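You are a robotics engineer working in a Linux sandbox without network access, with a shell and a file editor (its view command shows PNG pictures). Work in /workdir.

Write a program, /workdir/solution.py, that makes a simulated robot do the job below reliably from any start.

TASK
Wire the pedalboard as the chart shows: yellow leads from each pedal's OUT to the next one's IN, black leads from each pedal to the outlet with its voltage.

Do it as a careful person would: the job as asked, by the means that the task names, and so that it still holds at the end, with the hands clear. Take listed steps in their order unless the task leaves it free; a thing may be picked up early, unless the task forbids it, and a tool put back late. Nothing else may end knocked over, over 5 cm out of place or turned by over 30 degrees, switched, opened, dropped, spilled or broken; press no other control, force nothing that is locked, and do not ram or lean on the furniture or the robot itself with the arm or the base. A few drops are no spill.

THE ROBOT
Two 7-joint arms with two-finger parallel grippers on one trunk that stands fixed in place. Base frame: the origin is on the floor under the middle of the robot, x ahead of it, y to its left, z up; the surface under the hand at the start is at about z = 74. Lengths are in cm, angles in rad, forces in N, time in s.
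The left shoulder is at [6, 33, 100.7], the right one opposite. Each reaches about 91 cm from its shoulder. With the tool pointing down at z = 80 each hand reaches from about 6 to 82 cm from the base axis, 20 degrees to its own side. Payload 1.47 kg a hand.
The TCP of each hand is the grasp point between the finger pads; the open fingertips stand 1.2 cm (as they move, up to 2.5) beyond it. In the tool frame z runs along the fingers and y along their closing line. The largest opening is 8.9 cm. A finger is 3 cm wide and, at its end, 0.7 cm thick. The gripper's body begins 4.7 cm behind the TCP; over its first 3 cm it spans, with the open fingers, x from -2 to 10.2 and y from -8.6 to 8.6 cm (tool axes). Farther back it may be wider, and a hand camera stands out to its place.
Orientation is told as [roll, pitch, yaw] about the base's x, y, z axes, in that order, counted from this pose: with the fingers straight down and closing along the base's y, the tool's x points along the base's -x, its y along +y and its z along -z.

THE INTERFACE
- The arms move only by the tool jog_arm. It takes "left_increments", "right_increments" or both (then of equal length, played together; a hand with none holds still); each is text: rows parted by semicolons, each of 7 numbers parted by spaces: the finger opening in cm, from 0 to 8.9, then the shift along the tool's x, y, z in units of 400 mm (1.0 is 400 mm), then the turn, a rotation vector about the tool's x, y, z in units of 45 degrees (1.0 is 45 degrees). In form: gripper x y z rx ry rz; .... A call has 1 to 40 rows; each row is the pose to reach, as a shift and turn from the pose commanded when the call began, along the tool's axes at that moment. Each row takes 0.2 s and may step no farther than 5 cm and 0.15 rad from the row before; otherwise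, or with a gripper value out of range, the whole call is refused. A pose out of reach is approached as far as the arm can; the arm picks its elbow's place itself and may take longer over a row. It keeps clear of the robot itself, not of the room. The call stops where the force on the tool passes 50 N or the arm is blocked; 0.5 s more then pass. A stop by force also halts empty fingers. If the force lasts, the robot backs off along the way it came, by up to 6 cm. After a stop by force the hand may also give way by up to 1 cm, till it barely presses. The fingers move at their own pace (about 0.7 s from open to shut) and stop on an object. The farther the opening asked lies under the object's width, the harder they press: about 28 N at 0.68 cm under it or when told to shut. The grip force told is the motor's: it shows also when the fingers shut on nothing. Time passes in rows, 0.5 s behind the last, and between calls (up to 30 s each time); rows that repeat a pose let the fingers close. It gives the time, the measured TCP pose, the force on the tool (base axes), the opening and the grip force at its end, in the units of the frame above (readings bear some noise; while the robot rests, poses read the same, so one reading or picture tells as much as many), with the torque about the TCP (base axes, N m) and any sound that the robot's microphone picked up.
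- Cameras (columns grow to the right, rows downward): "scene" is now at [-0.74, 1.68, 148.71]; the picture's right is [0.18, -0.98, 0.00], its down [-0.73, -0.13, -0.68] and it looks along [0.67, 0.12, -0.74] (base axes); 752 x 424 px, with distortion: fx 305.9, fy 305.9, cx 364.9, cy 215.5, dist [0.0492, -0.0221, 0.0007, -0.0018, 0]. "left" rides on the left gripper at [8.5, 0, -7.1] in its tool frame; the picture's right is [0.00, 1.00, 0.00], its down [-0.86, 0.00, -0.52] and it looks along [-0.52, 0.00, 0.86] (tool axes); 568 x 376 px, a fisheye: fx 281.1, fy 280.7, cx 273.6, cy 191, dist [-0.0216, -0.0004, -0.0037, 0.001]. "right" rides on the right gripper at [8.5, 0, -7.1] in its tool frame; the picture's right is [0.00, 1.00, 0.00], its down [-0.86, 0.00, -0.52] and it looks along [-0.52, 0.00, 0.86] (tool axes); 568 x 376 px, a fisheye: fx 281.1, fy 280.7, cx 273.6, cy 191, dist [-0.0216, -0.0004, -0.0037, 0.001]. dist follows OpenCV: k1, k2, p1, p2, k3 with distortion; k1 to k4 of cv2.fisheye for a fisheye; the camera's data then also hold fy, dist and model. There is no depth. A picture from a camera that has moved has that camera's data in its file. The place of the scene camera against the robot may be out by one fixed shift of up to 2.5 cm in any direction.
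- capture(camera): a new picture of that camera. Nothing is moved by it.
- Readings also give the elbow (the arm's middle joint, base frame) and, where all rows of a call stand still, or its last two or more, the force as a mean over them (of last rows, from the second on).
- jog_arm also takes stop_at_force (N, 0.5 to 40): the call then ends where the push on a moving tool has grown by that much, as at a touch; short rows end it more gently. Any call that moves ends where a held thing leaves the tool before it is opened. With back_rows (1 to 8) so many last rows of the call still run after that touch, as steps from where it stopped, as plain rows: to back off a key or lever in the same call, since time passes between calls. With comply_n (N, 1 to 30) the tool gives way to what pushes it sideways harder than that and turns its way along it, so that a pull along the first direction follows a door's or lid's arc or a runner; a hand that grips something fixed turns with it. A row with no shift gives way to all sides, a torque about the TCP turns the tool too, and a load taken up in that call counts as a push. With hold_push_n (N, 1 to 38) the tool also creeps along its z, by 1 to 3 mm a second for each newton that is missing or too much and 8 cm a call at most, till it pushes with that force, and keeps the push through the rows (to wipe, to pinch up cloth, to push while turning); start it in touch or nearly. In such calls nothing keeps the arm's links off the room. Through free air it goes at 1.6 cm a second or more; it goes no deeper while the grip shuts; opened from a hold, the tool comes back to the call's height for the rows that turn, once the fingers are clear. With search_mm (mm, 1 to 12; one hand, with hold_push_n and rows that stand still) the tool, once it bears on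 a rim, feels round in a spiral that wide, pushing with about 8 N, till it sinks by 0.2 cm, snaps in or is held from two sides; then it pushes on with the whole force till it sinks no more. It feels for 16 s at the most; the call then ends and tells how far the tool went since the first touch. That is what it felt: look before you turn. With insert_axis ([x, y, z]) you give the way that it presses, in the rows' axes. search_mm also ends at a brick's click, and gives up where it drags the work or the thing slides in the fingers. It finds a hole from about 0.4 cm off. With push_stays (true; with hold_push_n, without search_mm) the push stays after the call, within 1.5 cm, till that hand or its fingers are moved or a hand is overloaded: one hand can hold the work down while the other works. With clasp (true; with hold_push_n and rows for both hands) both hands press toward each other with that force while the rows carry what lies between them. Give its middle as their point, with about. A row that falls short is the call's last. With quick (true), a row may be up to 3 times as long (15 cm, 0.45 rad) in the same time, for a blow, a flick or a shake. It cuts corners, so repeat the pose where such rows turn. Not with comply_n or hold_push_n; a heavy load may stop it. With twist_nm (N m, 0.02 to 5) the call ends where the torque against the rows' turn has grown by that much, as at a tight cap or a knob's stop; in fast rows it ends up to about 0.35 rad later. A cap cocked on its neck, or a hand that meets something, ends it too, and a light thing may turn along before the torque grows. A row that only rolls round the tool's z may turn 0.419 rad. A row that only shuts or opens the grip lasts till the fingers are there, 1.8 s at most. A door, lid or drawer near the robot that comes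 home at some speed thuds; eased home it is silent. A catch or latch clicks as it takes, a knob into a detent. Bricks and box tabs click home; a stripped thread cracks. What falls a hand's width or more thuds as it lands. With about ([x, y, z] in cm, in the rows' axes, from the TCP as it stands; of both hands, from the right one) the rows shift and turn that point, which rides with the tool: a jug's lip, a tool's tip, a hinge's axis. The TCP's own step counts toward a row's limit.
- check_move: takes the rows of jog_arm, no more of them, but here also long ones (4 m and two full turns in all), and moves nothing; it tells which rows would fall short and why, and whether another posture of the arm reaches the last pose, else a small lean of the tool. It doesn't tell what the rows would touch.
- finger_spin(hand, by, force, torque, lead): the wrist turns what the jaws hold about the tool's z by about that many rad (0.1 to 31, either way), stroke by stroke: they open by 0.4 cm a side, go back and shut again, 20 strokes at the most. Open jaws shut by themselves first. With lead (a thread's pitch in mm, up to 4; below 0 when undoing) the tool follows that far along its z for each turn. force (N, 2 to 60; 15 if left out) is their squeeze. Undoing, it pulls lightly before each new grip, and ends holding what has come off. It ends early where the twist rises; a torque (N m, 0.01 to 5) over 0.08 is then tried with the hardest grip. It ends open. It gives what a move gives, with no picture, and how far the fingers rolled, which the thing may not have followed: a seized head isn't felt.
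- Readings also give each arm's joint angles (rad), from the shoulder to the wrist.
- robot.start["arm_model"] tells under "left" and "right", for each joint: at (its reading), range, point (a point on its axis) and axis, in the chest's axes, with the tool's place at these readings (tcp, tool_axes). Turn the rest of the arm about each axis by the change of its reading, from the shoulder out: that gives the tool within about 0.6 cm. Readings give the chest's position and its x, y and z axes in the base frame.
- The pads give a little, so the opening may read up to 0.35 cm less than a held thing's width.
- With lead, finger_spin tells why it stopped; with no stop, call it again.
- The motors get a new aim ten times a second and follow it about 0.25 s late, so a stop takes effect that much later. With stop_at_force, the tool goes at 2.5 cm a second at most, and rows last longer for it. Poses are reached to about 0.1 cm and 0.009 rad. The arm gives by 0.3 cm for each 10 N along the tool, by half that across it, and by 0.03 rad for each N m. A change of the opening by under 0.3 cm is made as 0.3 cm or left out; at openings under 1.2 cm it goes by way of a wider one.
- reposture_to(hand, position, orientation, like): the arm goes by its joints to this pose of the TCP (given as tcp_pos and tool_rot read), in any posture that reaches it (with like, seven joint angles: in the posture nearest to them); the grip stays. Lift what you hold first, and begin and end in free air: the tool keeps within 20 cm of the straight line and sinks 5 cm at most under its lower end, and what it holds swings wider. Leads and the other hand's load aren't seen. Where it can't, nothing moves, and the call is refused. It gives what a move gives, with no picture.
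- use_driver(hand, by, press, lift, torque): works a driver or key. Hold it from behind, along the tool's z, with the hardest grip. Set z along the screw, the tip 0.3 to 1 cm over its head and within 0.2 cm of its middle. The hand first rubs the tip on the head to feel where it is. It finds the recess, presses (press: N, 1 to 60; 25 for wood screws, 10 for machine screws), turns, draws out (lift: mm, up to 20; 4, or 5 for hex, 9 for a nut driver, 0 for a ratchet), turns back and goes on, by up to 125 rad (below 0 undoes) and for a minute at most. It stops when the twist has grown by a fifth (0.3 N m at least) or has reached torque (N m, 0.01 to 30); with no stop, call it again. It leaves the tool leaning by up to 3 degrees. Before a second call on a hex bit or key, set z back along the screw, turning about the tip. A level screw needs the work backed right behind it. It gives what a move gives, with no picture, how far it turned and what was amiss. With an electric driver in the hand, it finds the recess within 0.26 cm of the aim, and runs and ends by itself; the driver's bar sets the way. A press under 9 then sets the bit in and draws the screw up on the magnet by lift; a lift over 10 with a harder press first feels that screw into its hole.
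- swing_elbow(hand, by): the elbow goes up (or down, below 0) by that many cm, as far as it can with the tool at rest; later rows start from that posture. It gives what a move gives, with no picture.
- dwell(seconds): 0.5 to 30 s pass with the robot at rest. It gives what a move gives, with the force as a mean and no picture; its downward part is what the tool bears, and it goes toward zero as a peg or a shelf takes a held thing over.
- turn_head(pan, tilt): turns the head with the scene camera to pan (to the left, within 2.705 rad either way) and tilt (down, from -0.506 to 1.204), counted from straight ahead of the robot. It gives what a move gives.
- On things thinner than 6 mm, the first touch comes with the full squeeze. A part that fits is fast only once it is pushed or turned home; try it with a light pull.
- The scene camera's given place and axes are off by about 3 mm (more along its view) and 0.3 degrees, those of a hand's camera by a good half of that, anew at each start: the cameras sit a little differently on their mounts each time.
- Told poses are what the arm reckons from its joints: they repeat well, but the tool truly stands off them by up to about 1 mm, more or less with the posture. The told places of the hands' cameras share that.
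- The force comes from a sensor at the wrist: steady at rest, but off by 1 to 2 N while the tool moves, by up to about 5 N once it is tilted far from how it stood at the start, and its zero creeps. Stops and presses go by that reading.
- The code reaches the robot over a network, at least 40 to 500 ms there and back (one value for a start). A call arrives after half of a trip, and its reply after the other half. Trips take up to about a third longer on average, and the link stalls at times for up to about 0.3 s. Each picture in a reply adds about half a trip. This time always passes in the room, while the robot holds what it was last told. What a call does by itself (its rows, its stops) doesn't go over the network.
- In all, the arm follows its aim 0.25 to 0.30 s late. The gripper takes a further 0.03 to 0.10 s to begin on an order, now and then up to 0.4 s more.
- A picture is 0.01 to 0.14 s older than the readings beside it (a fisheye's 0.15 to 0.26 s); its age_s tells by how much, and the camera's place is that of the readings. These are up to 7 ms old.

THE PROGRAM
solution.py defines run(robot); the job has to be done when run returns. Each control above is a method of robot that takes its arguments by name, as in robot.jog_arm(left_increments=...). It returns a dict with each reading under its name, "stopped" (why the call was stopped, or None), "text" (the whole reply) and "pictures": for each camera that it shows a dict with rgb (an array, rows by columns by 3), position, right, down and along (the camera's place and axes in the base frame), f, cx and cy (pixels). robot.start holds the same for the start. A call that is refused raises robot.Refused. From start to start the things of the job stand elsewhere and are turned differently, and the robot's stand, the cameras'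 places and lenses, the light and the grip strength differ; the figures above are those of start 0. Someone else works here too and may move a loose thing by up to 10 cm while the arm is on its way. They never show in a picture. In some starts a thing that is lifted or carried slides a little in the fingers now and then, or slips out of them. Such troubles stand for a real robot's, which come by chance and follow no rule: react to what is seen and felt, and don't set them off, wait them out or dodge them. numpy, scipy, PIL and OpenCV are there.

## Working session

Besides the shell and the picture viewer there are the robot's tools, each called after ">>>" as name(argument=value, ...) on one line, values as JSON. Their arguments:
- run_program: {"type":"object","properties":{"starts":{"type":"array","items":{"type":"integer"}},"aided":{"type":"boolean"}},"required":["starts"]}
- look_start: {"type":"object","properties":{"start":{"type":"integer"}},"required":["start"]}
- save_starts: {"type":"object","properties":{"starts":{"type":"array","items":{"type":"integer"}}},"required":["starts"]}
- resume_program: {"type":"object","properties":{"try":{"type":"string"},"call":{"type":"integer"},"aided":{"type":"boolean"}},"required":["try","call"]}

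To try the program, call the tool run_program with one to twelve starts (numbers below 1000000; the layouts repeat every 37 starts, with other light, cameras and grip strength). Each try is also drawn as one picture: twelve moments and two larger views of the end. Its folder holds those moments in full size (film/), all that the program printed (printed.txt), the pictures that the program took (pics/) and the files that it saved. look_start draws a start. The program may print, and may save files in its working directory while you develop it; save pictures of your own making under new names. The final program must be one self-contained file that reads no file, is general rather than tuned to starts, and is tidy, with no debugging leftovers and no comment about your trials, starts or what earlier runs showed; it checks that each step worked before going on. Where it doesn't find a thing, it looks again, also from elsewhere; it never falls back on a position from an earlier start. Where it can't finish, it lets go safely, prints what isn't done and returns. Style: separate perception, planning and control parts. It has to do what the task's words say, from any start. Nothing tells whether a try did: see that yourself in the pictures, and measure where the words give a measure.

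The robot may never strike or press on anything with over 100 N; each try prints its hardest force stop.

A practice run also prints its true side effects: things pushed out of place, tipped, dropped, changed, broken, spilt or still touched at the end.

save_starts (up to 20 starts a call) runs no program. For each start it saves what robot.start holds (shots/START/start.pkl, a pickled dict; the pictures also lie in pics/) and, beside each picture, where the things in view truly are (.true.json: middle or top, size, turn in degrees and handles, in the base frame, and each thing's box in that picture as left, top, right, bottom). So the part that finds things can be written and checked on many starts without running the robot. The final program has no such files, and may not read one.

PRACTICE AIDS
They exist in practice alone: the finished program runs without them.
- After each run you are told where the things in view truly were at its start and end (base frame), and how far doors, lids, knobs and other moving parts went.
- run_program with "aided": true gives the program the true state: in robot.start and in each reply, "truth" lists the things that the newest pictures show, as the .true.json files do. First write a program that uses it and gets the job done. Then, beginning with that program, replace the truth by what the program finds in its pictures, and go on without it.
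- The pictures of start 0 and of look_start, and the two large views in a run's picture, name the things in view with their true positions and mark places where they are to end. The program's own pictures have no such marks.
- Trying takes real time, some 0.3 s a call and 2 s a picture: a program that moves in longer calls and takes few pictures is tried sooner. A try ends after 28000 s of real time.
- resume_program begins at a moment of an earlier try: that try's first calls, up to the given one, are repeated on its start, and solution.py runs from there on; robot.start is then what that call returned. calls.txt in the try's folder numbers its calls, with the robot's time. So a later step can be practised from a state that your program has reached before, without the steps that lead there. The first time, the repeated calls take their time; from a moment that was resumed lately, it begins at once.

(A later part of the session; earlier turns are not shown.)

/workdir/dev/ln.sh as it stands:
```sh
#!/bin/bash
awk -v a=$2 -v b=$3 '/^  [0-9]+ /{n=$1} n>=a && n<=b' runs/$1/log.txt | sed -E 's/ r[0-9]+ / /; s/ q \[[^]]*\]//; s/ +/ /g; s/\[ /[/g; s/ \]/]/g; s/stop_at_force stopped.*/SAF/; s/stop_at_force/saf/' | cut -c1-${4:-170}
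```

View /workdir/v/a.png

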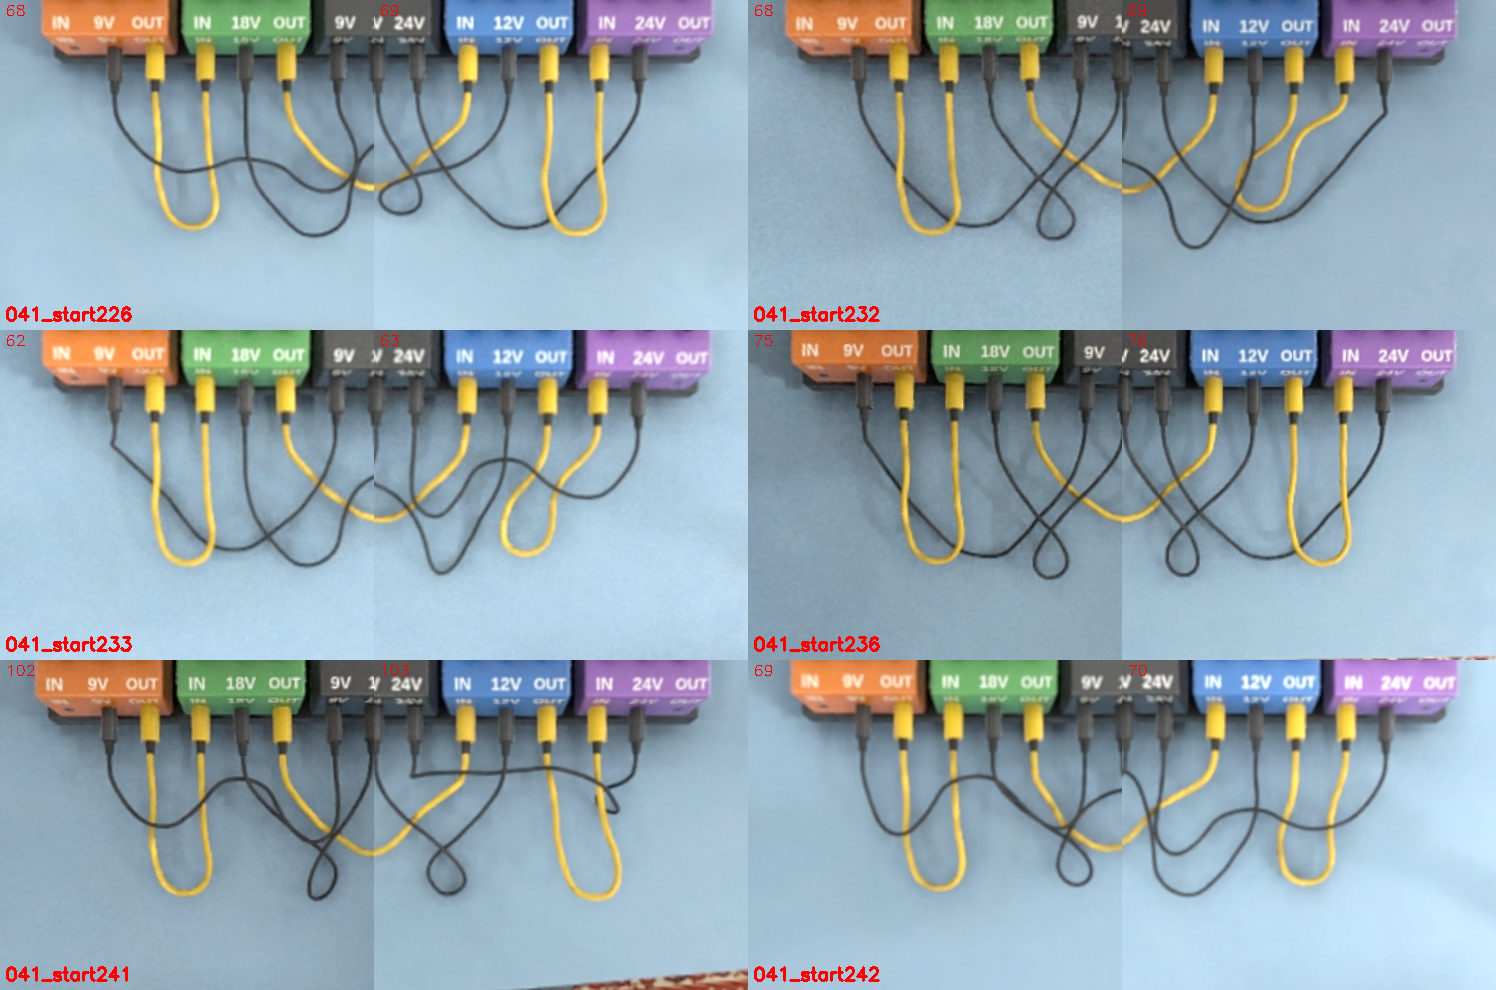

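```bash
cd /workdir && python -m dev.t_end 041_start248 041_start252 041_start253 041_start255 041_start256; dev/ln.sh 041_start241 1 5 200 >/dev/null; grep -n "" runs/041_start241/log.txt | sed -n 1,5p; wc -l runs/041_start241/log.txt runs/041_start234/log.txt
```

```text
1:  1 r travel0 t4 r5 [ 36.   -52.02 103.71] err [ 0.01 -0.04  0.01] h-0.50/-0.50 tilt0.197 F [0.2 0.1 0.2] gap 8.88 q [-0.6 -0.6  0.   2.4  0.   1.1 -0.1]  
2:  2 l travel0 t8 r12 [ 52.01  29.98 100.04] err [ 0.01 -0.02  0.04] h0.00/0.00 tilt0.548 F [-0.4  0.3  0.2] gap 8.88 q [ 0.  -0.4  0.   2.5 -0.1  0.4  0.1]  
3:  [shot 0 call 3]
4:  4 l travel0 t10 r18 [ 35.95  52.06 103.72] err [-0.04  0.04  0.02] h0.50/0.50 tilt0.202 F [ 0.  -0.1 -0.1] gap 8.88 q [-0.6 -0.6  0.   2.4  0.   1.1 -0.1]  
5:  5 r travel0 t14 r22 [ 52.01 -15.03  99.99] err [ 0.01 -0.03 -0.01] h0.00/0.00 tilt0.552 F [ 0.4  0.  -0.3] gap 8.88 q [ 0.4 -0.2 -0.   2.4 -0.4  0.5  0.8]  
   993 runs/041_start241/log.txt
  1428 runs/041_start234/log.txt
  2421 total
```

View /workdir/v/a.png

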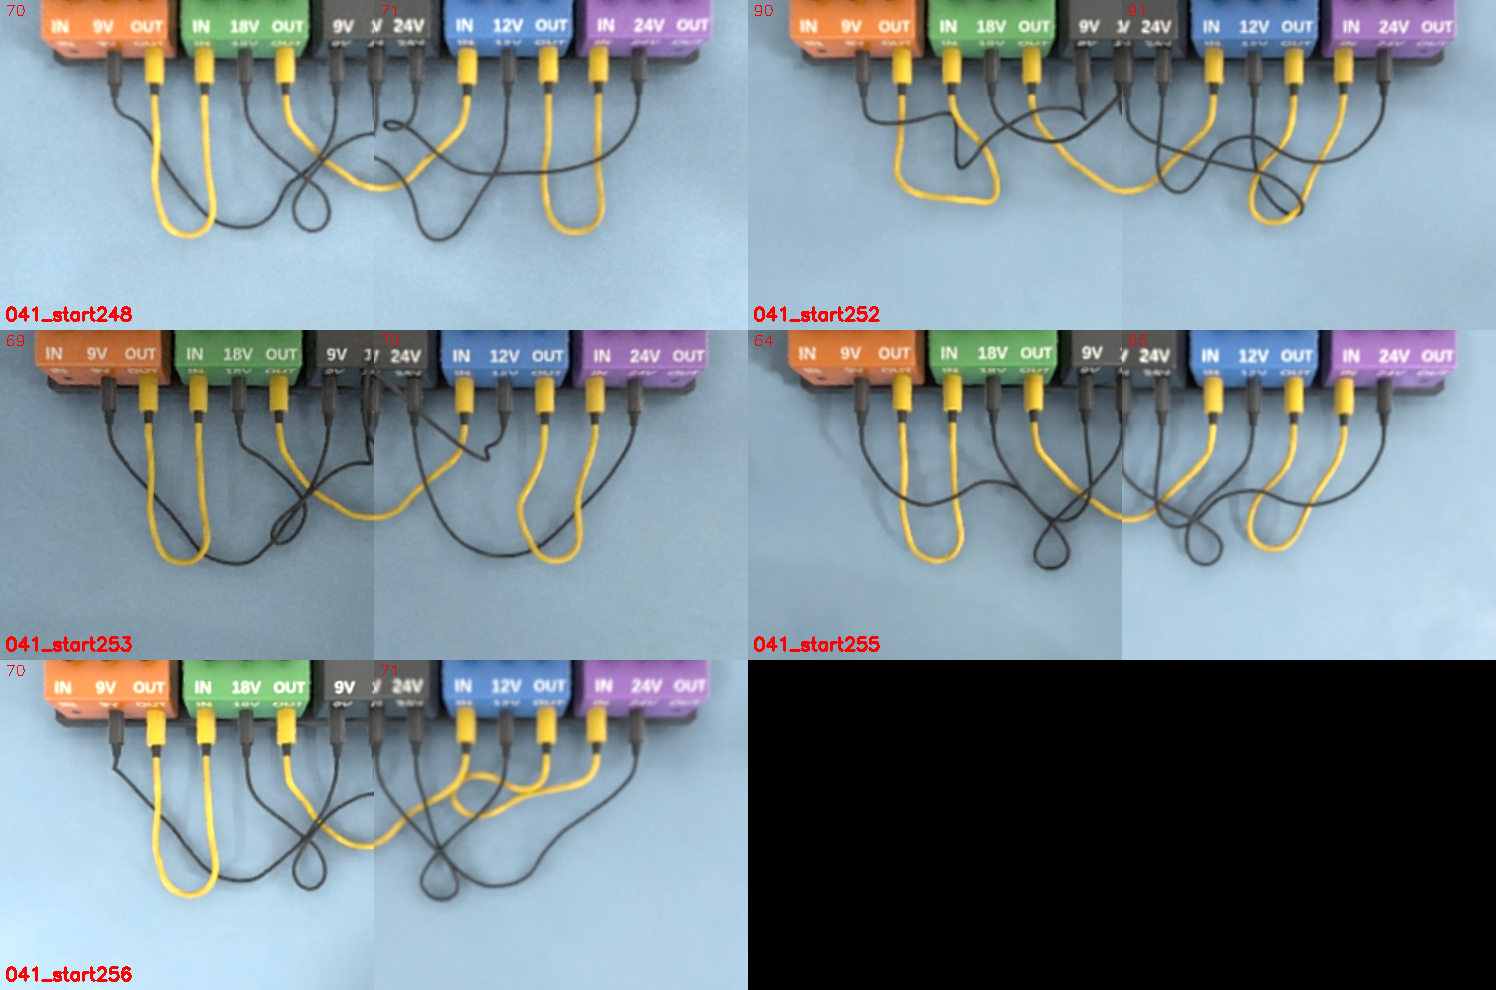

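```bash
cd /workdir && python -m dev.t_f -30,6,-20,50 041s234:27 31 35 46 50 64 68 73 78
```

```text
(no output)
```

View /workdir/v/a.png

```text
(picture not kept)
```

```bash
cd /workdir && cat src/50_job.py
```

```text
# --------------------------------------------------------------------- the job

FIRM_PUSHES, LIGHT_PUSHES = (36.0, 42.0, 46.0), (28.0,)


class Job:
    """Wires the chart lead by lead: one hand takes a plug to its socket while the other holds the board down."""
    ROUNDS, TRIES = 3, 16

    def __init__(self, robot):
        self.sounds = set()
        self.arms = {hand: Arm(robot, hand, self.sounds) for hand in HANDS}
        self.parked = set()
        self.board = self.table = None
        self.order = {link: link.place for link in CHART}
        self.taken, self.snapped = set(), set()
        self.bystanders = {link: [] for link in CHART}
        self.mate_sides = {}
        self.misses, self.tugs, self.landings = [], [], []

    # ---- moving about

    def go(self, arm, pose):
        """Bring this empty hand to a pose above the table, with the other one out of the way."""
        self.park(self.other(arm))
        self.parked.discard(arm.hand)
        arm.withdraw()
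        above = within_reach(arm.shoulder, pose.risen(max(pose.at[2] - TABLE_Z, TRAVEL_RISE)))
        return arm.travel(above)

    def park(self, arm):
        if arm.hand not in self.parked:
            arm.withdraw()
            arm.travel(Pose(arm.shoulder + [30.0, 19.0 * arm.side, 3.0], 0.5 * arm.side, 0.2))
            self.parked.add(arm.hand)

    def other(self, arm):
        return self.arms[HANDS[1 - HANDS.index(arm.hand)]]

    def nearest_arm(self, point):
        return min(self.arms.values(), key=lambda arm: np.linalg.norm(point - arm.shoulder))

    # ---- looking

    def look_from(self, pose):
        """The nearer arm, and its view from this pose."""
        arm = self.nearest_arm(pose.at)
        self.go(arm, pose)
        pose = within_reach(arm.shoulder, pose)
        if arm.opening < WIDE or not arm.is_at(pose):
            arm.move(pose, pose, opening=WIDE)
        return arm, arm.look()

    def find_board(self):
        looks = []
        for x, y in ((52, 30), (52, -15), (62, 8), (42, 8), (60, 45), (60, -35)):
            looks.append(self.look_from(Pose(np.array([x, y, TABLE_Z + 26.0]), 0.0, 0.55)))
            rough = spot_board([view for _, view in looks]) if len(looks) > 1 else None
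            if rough and any([self.track_board(*look, guess=rough, within=3.0) for look in looks]):
                return True
        return False

    def track_board(self, arm, view, guess=None, within=1.3):
        """Take the board's pose from this arm's view, if it shows it this near to where it was thought to be."""
        guess = guess or self.board
        fit, v = fit_board(view, guess), guess.local(view.position)[1]
        if not fit or np.linalg.norm(fit[0].point(0, v) - guess.point(0, v)) > within:
            log('BOARD None', fit)  #DEV
            return False
        log('BOARD', np.array([fit[0].x, fit[0].y, 100 * fit[0].heading]), fit[1])  #DEV
        self.board = fit[0]
        arm.setbacks.append(fit[1])
        return True

    def survey(self, kind, u, v):
        """A map of the table for this kind of lead from above this place; a board that has moved is found anew."""
        _, view = self.look_from(Pose(self.board.point(u, v, 25.5), self.board.heading, 0.33))
        if shows_moved(view, self.board):
            log('MOVED')  #DEV
            self.find_board()
        self.table = TableMap(view, self.board)
        for link in CHART:
            if link.kind is kind and self.taken >= set(link.sockets):
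                self.table.mark_finished(link)
        return self.table

    def loose_plugs(self, table, kind):
        """The plugs in the view that are not the seated ones."""
        seated = table.view.flatten(np.reshape([table.board.point(u, SOCKETS[socket], SOCKET_RISE)
                                                for socket in self.taken for u in (-1.3, -2.6)], (-1, 3)), table.Z)
        return [plug for plug in table.plugs(kind)
                if np.all(np.linalg.norm(seated - plug.middle, axis=1) > (1.2 if plug.score > 0.85 else 2.0))]

    def best_grasp(self, table, plug, socket):
        grasps = [plan_grasp(table, plug, socket, arm, self.taken) for arm in self.arms.values()]
        grasps = [grasp for grasp in grasps if grasp]
        for grasp in grasps:
            grasp.cost += 0.004 * np.linalg.norm(plug.middle - self.arms[grasp.hand].shoulder) + self.missed(plug)
        return min(grasps, key=lambda grasp: grasp.cost, default=None)

    def missed(self, plug):
        return sum(plug.is_like(miss) for miss in self.misses)

    # ---- one lead

    def wire(self, link):
        """Seat both ends of one lead; a lead whose second end keeps failing is drawn out and begun anew."""
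        failures = searches = 0
        for _ in range(self.TRIES):
            if 'pop' in self.sounds:
                self.secure(link)
            empty = [socket for socket in link.sockets if socket not in self.taken]
            log('LINK', link.sockets, 'attempt', _, 'empty', empty); log_state(self)  #DEV
            if not empty or searches == 2:
                return
            anchor = next(iter(set(link.sockets) - set(empty)), None)
            if not anchor:
                searches += not self.first_end(link)
            elif failures < 7:
                failures += 1 if self.second_end(link, anchor, empty[0]) else 2
            else:
                failures = 0
                self.begin_anew(link, anchor)

    def first_end(self, link):
        """Work toward seating one plug of a loose lead of the right kind; False if none is to be seen."""
        place, side, tables = self.order[link], np.sign(link.place) or 1, []
        spots = [(-21, place), (-21, place + 16), (-21, place - 16)] if link.kind is PATCH else [(-13, place)]
        for u, v in spots + [(-4, 35 * side), (-22, 26 * side), (-20, 0), (-13, -30 * side), (-4, -35 * side)]:
            table = self.survey(link.kind, u, v)
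            tables.append(table)
            plugs = [plug for plug in self.loose_plugs(table, link.kind) if plug.score > 0.65]
            choices = [self.rate_first(table, link, plug, plugs) for plug in plugs if plug.range < 48]
            choices = sorted(filter(None, choices), key=lambda choice: choice[0])
            if choices:
                break
        else:
            if any(self.fetch_stray(table, link.kind) for table in tables):
                return True
            self.find_board()
            return False
        _, plug, twin, grasp, hoist = choices[0]
        log('FIRST', len(plugs), np.array(table.board.local(plug.middle)), plug.heading, 'twin', twin and np.array(table.board.local(twin.middle)), 'cost', choices[0][0], grasp and (grasp.hand, grasp.socket, grasp.crowding, grasp.direct), [round(float(c[0]), 1) for c in choices])  #DEV
        self.bystanders[link] = [other for other in plugs if other not in (plug, twin)]
        if not grasp or self.missed(plug) > 1:
            path, _ = table.follow(link.kind, plug.tail, plug.heading + np.pi)
            cord = Cord(link.kind, path, STUB + 0.5 * np.arange(len(path)), plug)
            self.misses.append(plug)
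            if self.tug(table, cord, shifted_lays(table, cord)) or not grasp:
                return True
        self.place(grasp, None, hoist, plan_draw(table, plug))
        return True

    def fetch_stray(self, table, kind):
        """Drag a lead whose plugs are hidden onto bare table, by either end in turn; False if this view shows none."""
        path = find_stray(table, kind)
        if path is None:
            return False
        cord = Cord(kind, path[::(-1) ** len(self.tugs)], 2 * STUB + 0.5 * np.arange(len(path)))
        return self.tug(table, cord, trailed_lays(cord))

    def rate_first(self, table, link, plug, plugs):
        """The cost of beginning the link with this plug; with it the plug, its twin, the grasp and whether to hoist.

        Of the power leads, the one nearest the board goes first, before finished cords cover it, unless overlaid.
        A lead lies in a U. If the turn to its socket opens the U, the twin stays on the bare table;
        if it closes it, the twin swings round toward the board.
        """
        twin = find_twin(table, plug, plugs)
        unfinished = any(len(self.taken & set(other.sockets)) == 1 for other in CHART if other.kind is link.kind)
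        if unfinished and not twin:
            return None
        twin_side = np.sign((twin.middle - plug.middle) @ ahead(plug.heading + np.pi / 2)) if twin else 0.0
        socket = link.sockets[1] if link.kind is PATCH and twin_side > 0 else link.sockets[0]
        grasp = self.best_grasp(table, plug, socket)
        ends = [plug, twin] if twin else [plug]
        hoist = not twin or runs_under_board(table, ends)
        u, v = table.board.local(np.mean([end.middle for end in ends], axis=0))
        if link.kind is PATCH:
            cost = 0.3 * abs(v - self.order[link]) + 1.0 * hoist
        else:
            hoist |= u > -6 or np.linalg.norm(plug.middle - table.board.socket(socket)) < 20
            cost = 0.2 * abs(v) + 6.0 * ramp(-v * np.sign(link.place), 0, 15) + 6.0 * is_overlaid(ends, plugs)
        cost += 2.0 * (not twin) + 3.0 * ramp(plug.score, 0.85, 0.65)
        if grasp:
            closing = ramp(twin_side * (table.board.heading - grasp.pose.heading), 0.3, 1.2)
            cost += grasp.cost + 2.0 * closing * (not hoist)
        else:
            pinches = [tug for arm in self.arms.values() for tug in plug_pinches(table, plug, arm, self.taken)]
            cost += min([8.0] + [tug.cost for tug in pinches]) + (3.0 if link.kind is PATCH else 0.4)
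            cost += self.missed(plug)
        return cost, plug, twin, grasp, hoist

    def second_end(self, link, anchor, socket):
        """Work toward seating the other plug of the lead in the anchor socket; False if there is no way to."""
        table, path, plug = self.find_mate(link, anchor)
        kind, tail = link.kind, table.board.tail(anchor)
        grasp = plug and self.best_grasp(table, plug, socket)
        log('  grasp', grasp and (grasp.hand, grasp.crowding, grasp.direct, grasp.cost))  #DEV
        if not grasp or self.missed(plug) > (grasp.crowding < 2 * CROWDED):
            arcs = np.linspace(0, kind.cord, len(path)) if plug else 0.5 * np.arange(len(path))
            cord = Cord(kind, path, kind.cord + STUB - arcs, plug, tail)
            overhangs = not plug and not is_on_top(table, path[-1] + 2 * (path[-1] - path[-2]))
            if overhangs and self.tug(table, cord, trailed_lays(cord)):
                return True
            if self.tug(table, cord, swung_lays(table.board, cord)):
                return True
        if grasp:
            self.place(grasp, tail, False)
        return bool(grasp)

    def find_mate(self, link, anchor):
        """Look for the other end of the seated lead: gives a view, the cord's path in it, and the plug or None."""
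        kind, v, guesses, ties = link.kind, SOCKETS[anchor], [], {}
        side = self.mate_sides.get(anchor, np.sign(v))
        for u, shift in ((-20, 3 if kind is PATCH else 11), (-12, 16), (-23, -10), (-26, 8)):
            table = self.survey(kind, u, v + side * shift)
            plugs = self.loose_plugs(table, kind)
            doubt, path, plug = rate_mates(table, kind, anchor, plugs, self.bystanders[link], ties)
            guesses.append((doubt, table, path, plug))
            if doubt <= 0:
                break
        if min(guess[0] for guess in guesses) > 36:
            self.find_board()
        return min(guesses, key=lambda guess: guess[0])[1:]

    # ---- one plug

    def place(self, grasp, tether, hoist, draw=0.0):
        """Pick the plug up and seat it; tether is where its cord's other end is fast, if it is."""
        arm = self.arms[grasp.hand]
        held = self.pick(arm, grasp)
        if not held:
            self.misses.append(grasp.plug)
            arm.withdraw()
            return
        self.lift(arm, held, draw)
        if grasp.direct:
            self.deliver(arm, held, grasp.socket, tether, hoist)
        else:
            self.set_down(arm, held, grasp.socket, tether)

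    def deliver(self, arm, held, socket, tether, hoist):
        """Take the held plug to its socket and seat it; else lay it down and see whether the board has moved."""
        if self.carry(arm, held, socket, tether, hoist):
            view = arm.look()
            seen = self.check_hold(arm, held, view)
            if not seen:
                arm.let_go(held.kind)
                return
            if self.track_board(arm, view) and self.insert(arm, seen, socket):
                return
        self.set_down(arm, held, socket, tether)
        self.find_board()

    def pick(self, arm, grasp):
        """Look again from just above the plug, then take it; gives the hold, or None."""
        self.go(arm, grasp.pose)
        if not arm.move(grasp.pose.risen(HOVER_RISE), opening=2.8):
            return None
        table = TableMap(arm.look(), self.board)
        plug = table.find_again(grasp.plug)
        close = plug and plan_grasp(table, plug, grasp.socket, arm, self.taken)
        log('HOVER', [] if not plug else (plug.shoulder - grasp.plug.shoulder, round(plug.heading - grasp.plug.heading, 2), round(plug.score, 2)), close and (close.crowding, close.opening, close.pose.tilt))  #DEV
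        if not close:
            return None
        run, crowding = plan_run_in(table, close, arm, self.taken)
        if not self.missed(grasp.plug) and (crowding > CROWDED or shows_moved(table.view, self.board)):
            return None
        pose = replace(close.pose, heading=grasp.pose.heading + wrap(close.pose.heading - grasp.pose.heading))
        if not arm.come_round(pose, close.opening, run):
            return None
        arm.grip(0.0)
        shoulder = (plug.shoulder - arm.pose.at) @ arm.axes
        held = Held(plug.kind, np.array([shoulder[0], arm.camera_bias, shoulder[2]]), arm.pose.tilt)
        held = self.check_hold(arm, held, arm.look())
        if not held or not 1.72 < held.shoulder[0] < 3.0:
            arm.let_go(plug.kind)
            return None
        return held

    @staticmethod
    def check_hold(arm, held, view):
        """The hold as this view of the hand's camera shows it, or None if the plug is not in the fingers."""
        seen = abs(arm.gap - 2 * held.kind.radius) < 0.25 and measure_held(view, held)
        log('HOLD', arm.gap, held.shoulder, np.array(seen))  #DEV
        if not seen:
            return None
        arm.sightings.append(held.shoulder[1] + seen[1])
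        shoulder = held.shoulder + seen[0] * held.way
        shoulder[1] = arm.camera_bias
        return Held(held.kind, shoulder, held.tilt)

    def lift(self, arm, held, draw):
        """Draw the held plug so far pin first and raise it; if its pin is under something, back it out instead."""
        start = arm.pose.moved(0.3 * UP)
        tip = start.at + start.axes @ (held.shoulder + held.kind.pin * held.way)
        for shift in (draw if self.board.distance(tip) > 1.0 else -BACK_OUT, -BACK_OUT):
            low = start.moved(shift * ahead(start.heading))
            if shift and is_free(low, arm.gap, self.board, arm, self.taken):
                log('SLIDE', shift)  #DEV
                arm.move(start, low, step=0.5, stop_at_force=8.0)
            if arm.move(arm.pose.risen(CARRY_RISE + 1.5), step=0.5, stop_at_force=5.0):
                break

    def carry(self, arm, held, socket, tether, hoist):
        """Take the held plug to just before and above its socket, ready to stop if the cord snags."""
        board, start = self.board, arm.pose
        u, goal = board.local(start.at)[0], SOCKETS[socket]
        before = held.pose_for(board.point(-held.kind.pin - 2.6, goal, CARRY_RISE), board.heading)
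        log('CARRY hoist', hoist)  #DEV
        if hoist:
            return self.hoist(arm, held.kind) and self.lay_out(arm, held.kind, socket, before)
        path = [start.risen(before.at[2] - TABLE_Z)]
        if u > -7:
            path.append(path[0].moved(-(u + 8) * ahead(board.heading)))
        if tether is None:
            path.append(held.pose_for(board.point(-11, goal, CARRY_RISE), board.heading))
        return arm.move(*path, before, step=0.5, stop_at_force=5.0 if tether is not None else 8.0)

    def hoist(self, arm, kind):
        """Lift the held lead until it hangs free, hauling it this way and that if it catches; False if it stays so."""
        lift = plan_lift(self.board, kind, arm.shoulder, arm.pose)
        arm.move(*lift, step=0.5, stop_at_force=4.0)
        for haul in plan_hauls(self.board, kind, arm.shoulder, lift[0]):
            if not arm.stopped:
                break
            log('HAUL')  #DEV
            arm.move(*haul, step=0.5, stop_at_force=8.0)
            if not arm.stopped:
                arm.move(replace(lift[-1], heading=self.board.heading), step=0.5, stop_at_force=6.0)
        return not arm.stopped

    def lay_out(self, arm, kind, socket, before):
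        """Bring the hanging lead down to this pose, leaving its other plug on bare table."""
        landing = plan_landing(self.table, kind, socket, arm.shoulder, self.landings)
        log('LANDING', np.array(self.board.local(landing)))  #DEV
        self.landings.append(landing)
        self.mate_sides[socket] = np.sign(self.board.local(landing)[1] - SOCKETS[socket])
        over, *arc = laying_arc(kind, arm.shoulder, landing, before)
        arm.move(over, over, over, over, step=0.5, stop_at_force=8.0)
        return arm.move(*arc, step=0.5, stop_at_force=8.0)

    def insert(self, arm, held, socket):
        """Seat the held plug while the other hand holds the board down; False if it is still in the fingers."""
        self.sounds.discard('snap')
        entered = self.steady(self.other(arm), socket) and self.enter(arm, held, socket)
        if entered:
            self.taken.add(socket)
            self.seat(arm, held, socket, FIRM_PUSHES)
            arm.let_go(held.kind)
        self.park(self.other(arm))
        return entered

    def steady(self, helper, socket):
        self.parked.discard(helper.hand)
        for pose in plan_steadying(self.board, socket, helper.shoulder)[:2]:
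            log('STEADY', np.array(self.board.local(pose.at)), pose.heading, pose.tilt)  #DEV
            helper.withdraw()
            helper.travel(within_reach(helper.shoulder, pose.risen(TRAVEL_RISE)))
            if helper.touch_down(pose):
                return True
        return False

    def push(self, arm, home, kind, force):
        """Push the plug toward home with the board held down, unless it has snapped in already."""
        helper = self.other(arm)
        if 'snap' not in self.sounds:
            helper.press_down(-ahead(home.heading))
            arm.push_home(home, kind.pin, force)
            helper.relax()
        log('INSERT', self.sounds, 'off', arm.pose.at - home.at, 'tilt', arm.pose.tilt - home.tilt, 'yaw', arm.pose.heading - home.heading)  #DEV

    def enter(self, arm, held, socket):
        """Push the pin into the socket, feeling round for its mouth if need be; else come away and give False."""
        board, pin = self.board, held.kind.pin
        inward, home = ahead(board.heading), held.pose_for(board.socket(socket), board.heading)
        near = home.moved(-(pin + 0.6) * inward)
        arm.move(near.risen(arm.pose.at[2] - TABLE_Z), step=2.0)
        for search in (0, 4, 8):
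            arm.move(near, step=0.5, stop_at_force=8.0)
            if not arm.is_at(near):
                break
            arm.settle(near)
            arm.move(home.moved(-0.4 * pin * inward), step=0.2, stop_at_force=7.0)
            if search:
                arm.jog([arm.pose] * 3, hold_push_n=9, search_mm=search, insert_axis=held.way.tolist(),
                        about=(held.shoulder + pin * held.way).tolist())
                if np.linalg.norm(np.cross(arm.pose.at - home.at, inward)) > 0.1 * search + 0.5:
                    break
            self.push(arm, home, held.kind, 32.0)
            if 'snap' in self.sounds or (home.at - arm.pose.at) @ inward < pin - 0.35:
                return True
            arm.move(arm.pose.moved(-0.8 * inward), step=0.5)
        clear = arm.pose.moved(((near.at - arm.pose.at) @ inward - 0.8) * inward)
        arm.move(clear, clear.moved(4.0 * UP), step=1.5)
        return False

    def seat(self, arm, held, socket, forces):
        """Until the entered plug has snapped in, look again, grip it anew and push with the next of these forces."""
        kind, helper = held.kind, self.other(arm)
        held = hold_for(kind, held.tilt, GRIP_BACK - 0.2, arm.camera_bias)
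        for force in forces:
            if 'snap' in self.sounds:
                break
            arm.grip(2 * kind.radius + 0.7)
            if not self.track_board(arm, arm.look(), within=3.0):
                self.track_board(helper, helper.look(), within=3.0)
            home = held.pose_for(self.board.socket(socket), self.board.heading)
            arm.move(home.moved(-0.6 * ahead(home.heading)), step=1.0)
            arm.rest = arm.read('force')
            arm.grip(0.0)
            if arm.gap < kind.radius:
                self.taken.discard(socket)
                return
            self.push(arm, home, kind, force)
        if 'snap' in self.sounds:
            self.snapped.add(socket)

    def set_down(self, arm, held, socket, tether):
        """Lay the held plug on bare table, where a hand that reaches its socket can take it anew."""
        board = self.board
        shoulders = [arm.shoulder, self.nearest_arm(board.socket(socket)).shoulder]
        spot = plan_set_down(self.table, arm.pose.at, shoulders, tether is not None and (tether, held.kind.cord - 7))
        log('SETDOWN', np.array(board.local(spot)))  #DEV
        pose = held.pose_for(spot + 1.3 * ahead(board.heading) + held.kind.radius * UP, board.heading)
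        height = CARRY_RISE + FINGER_REACH
        arm.move(arm.pose.risen(height), pose.risen(height), step=0.5, stop_at_force=8.0)
        arm.lower(arm.pose.risen(pose.at[2] - TABLE_Z + 0.1), 5.0)
        arm.let_go(held.kind)

    def tug(self, table, cord, lays):
        """Bring a plug that can't be taken where it lies onto bare table; False if there is no way."""
        def cost(tug):
            return tug.cost + sum(1.5 * (np.linalg.norm(tug.pinch.at - old.pinch.at) < 2.5)
                                  + 1.5 * (np.linalg.norm(tug.goal.at - old.goal.at) < 4.0) for old in self.tugs)

        tug = min((tug for arm in self.arms.values() for tug in plan_tugs(table, cord, lays, arm, self.taken)),
                  key=cost, default=None)
        log('TUG', tug and (tug.hand, np.array(table.board.local(tug.pinch.at)), np.array(table.board.local(tug.goal.at)), tug.pinch.heading, tug.goal.heading, tug.cost, tug.pinch.tilt, 'PLUG' * bool(tug.plug)))  #DEV
        if not tug:
            return False
        self.tugs.append(tug)
        arm = self.arms[tug.hand]
        self.go(arm, tug.pinch)
        pinch = self.line_up(arm, cord.kind, tug)
        if pinch and arm.lower(pinch.moved(-0.15 * UP), 3.0) < 1.5:
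            arm.grip(0.0)
            arm.move(arm.pose.risen(4.5), tug.goal.risen(4.5), tug.goal.moved(0.4 * UP), step=0.5, stop_at_force=5.0)
            arm.grip(3.5)
        arm.withdraw()
        return True

    def line_up(self, arm, kind, tug):
        """Move in above the plug or the cord, which may arch over the table; gives the pinch on it, or None."""
        pinch = tug.pinch
        for _ in range(3):
            arm.move(pinch.risen(HOVER_RISE), opening=tug.opening)
            table = TableMap(arm.look(), self.board)
            if tug.plug:
                seen = table.find_again(tug.plug)
                log('  SHIFT', seen and seen.middle - tug.plug.middle)  #DEV
                return seen and pinch.moved(seen.middle - tug.plug.middle)
            shift = table.cord_beside(kind, pinch.risen(kind.cord_radius).at, pinch.heading)
            log('  SHIFT', shift)  #DEV
            if shift is None:
                return None
            pinch = pinch.moved(shift)
            if np.linalg.norm(shift) < 0.8:
                return None if hits_board(pinch, tug.opening, self.board, self.taken) else pinch
        return None

    # ---- seated plugs

    def reach_for(self, socket, kind):
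        """Bring open fingers round the plug in this socket, and the other hand onto the board; gives arm and hold."""
        arm = self.nearest_arm(self.board.socket(socket))
        held = hold_for(kind, 0.1, GRIP_BACK, arm.camera_bias)
        above = held.pose_for(self.board.point(-4.0, SOCKETS[socket], CARRY_RISE + 2.0), self.board.heading)
        self.go(arm, above)
        arm.move(above, opening=2 * kind.radius + 0.9)
        if not self.track_board(arm, arm.look()):
            self.find_board()
        elif self.steady(self.other(arm), socket):
            pose = held.pose_for(self.board.point(-0.2, SOCKETS[socket], SOCKET_RISE), self.board.heading)
            arm.move(pose.risen(arm.pose.at[2] - TABLE_Z))
            if arm.lower(pose) < 0.3:
                return arm, held
        return arm, None

    def reseat(self, socket, kind, forces):
        """Feel for the plug in this socket and push it home again; False if the fingers don't get there."""
        self.sounds.discard('snap')
        arm, held = self.reach_for(socket, kind)
        if held:
            self.seat(arm, held, socket, forces)
        arm.let_go(kind)
        return bool(held)

    def secure(self, link):
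        """After a plug was heard to come loose: see which are left, and push those of this lead home again."""
        self.sounds.clear()
        self.inspect()
        for socket in sorted(self.taken & set(link.sockets)):
            self.reseat(socket, link.kind, FIRM_PUSHES)

    def begin_anew(self, link, anchor):
        """Draw the seated plug out, lift its lead free of whatever holds it, and seat it again."""
        arm, held = self.reach_for(anchor, link.kind)
        helper, inward = self.other(arm), ahead(self.board.heading)
        log('ANEW', anchor, bool(held))  #DEV
        drawn = None
        if held:
            arm.grip(0.0)
            helper.press_down(inward)
            arm.move(arm.pose.moved(-(link.kind.pin + 2.0) * inward), step=0.4)
            helper.relax()
            drawn = self.check_hold(arm, held, arm.look())
            self.sounds.discard('snap')
        if drawn:
            self.sounds.clear()
            self.taken.discard(anchor)
            self.snapped.discard(anchor)
            self.park(helper)
            self.deliver(arm, drawn, anchor, None, True)
            return
        if held and 'pop' not in self.sounds and self.steady(helper, anchor):
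            self.seat(arm, held, anchor, LIGHT_PUSHES)
        arm.let_go(link.kind)

    # ---- the whole board

    def inspect(self):
        """Look down on the row of plugs, and strike off those that neither two views nor the fingers find."""
        for place in (17.0, 0.0, -17.0):
            missing = [(socket, link.kind) for link in CHART for socket in link.sockets
                       if socket in self.taken and abs(SOCKETS[socket] - place) < 8.5]
            for u, rise in ((-6.5, 16.0), (-4.0, 20.0)):
                if missing:
                    arm, view = self.look_from(Pose(self.board.point(u, place, rise), self.board.heading, 0.55))
                    if not self.track_board(arm, view):
                        self.find_board()
                    missing = [plug for plug in missing if not shows_seated(view, self.board, *plug)]
                    log('NOT SEATED', missing) if missing else 0  #DEV
            for socket, kind in missing:
                if not self.reseat(socket, kind, LIGHT_PUSHES):
                    self.taken.discard(socket)

    def left_over(self):
        return [link for link in self.order if not self.taken >= set(link.sockets)]

    def choose_order(self):
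        plugs = self.loose_plugs(self.survey(PATCH, -21, 4), PATCH)
        self.order = plan_order(self.board, [plug for plug in plugs if plug.score > 0.65])
        log('ORDER', len(plugs), [(l.sockets[0], round(float(v))) for l, v in self.order.items()][:3])  #DEV

    def wire_all(self):
        for _ in range(self.ROUNDS):
            for link in self.left_over():
                self.wire(link)
            self.inspect()
            if not self.left_over():
                break
        log('END'); [self.survey(None, -17, v) for v in (12, -12)]  #DEV

    def finish(self):
        """Take the hands away, and tell what is not done."""
        for arm in self.arms.values():
            self.park(arm)
        for link in self.left_over():
            print(f'Not done: the {link.kind.name} lead from {link.sockets[0]} to {link.sockets[1]}.')
        for socket in sorted(self.taken - self.snapped):
            print(f'The plug in {socket} was not heard to snap home.')


def run(robot):
    job = Job(robot)
    try:
        if job.find_board():
            job.choose_order()
            job.wire_all()
        else:
            print('The pedalboard was not found.')
    except robot.Refused as refusal:
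        print(f'Stopped at a refused call: {refusal}')
    job.finish()
```

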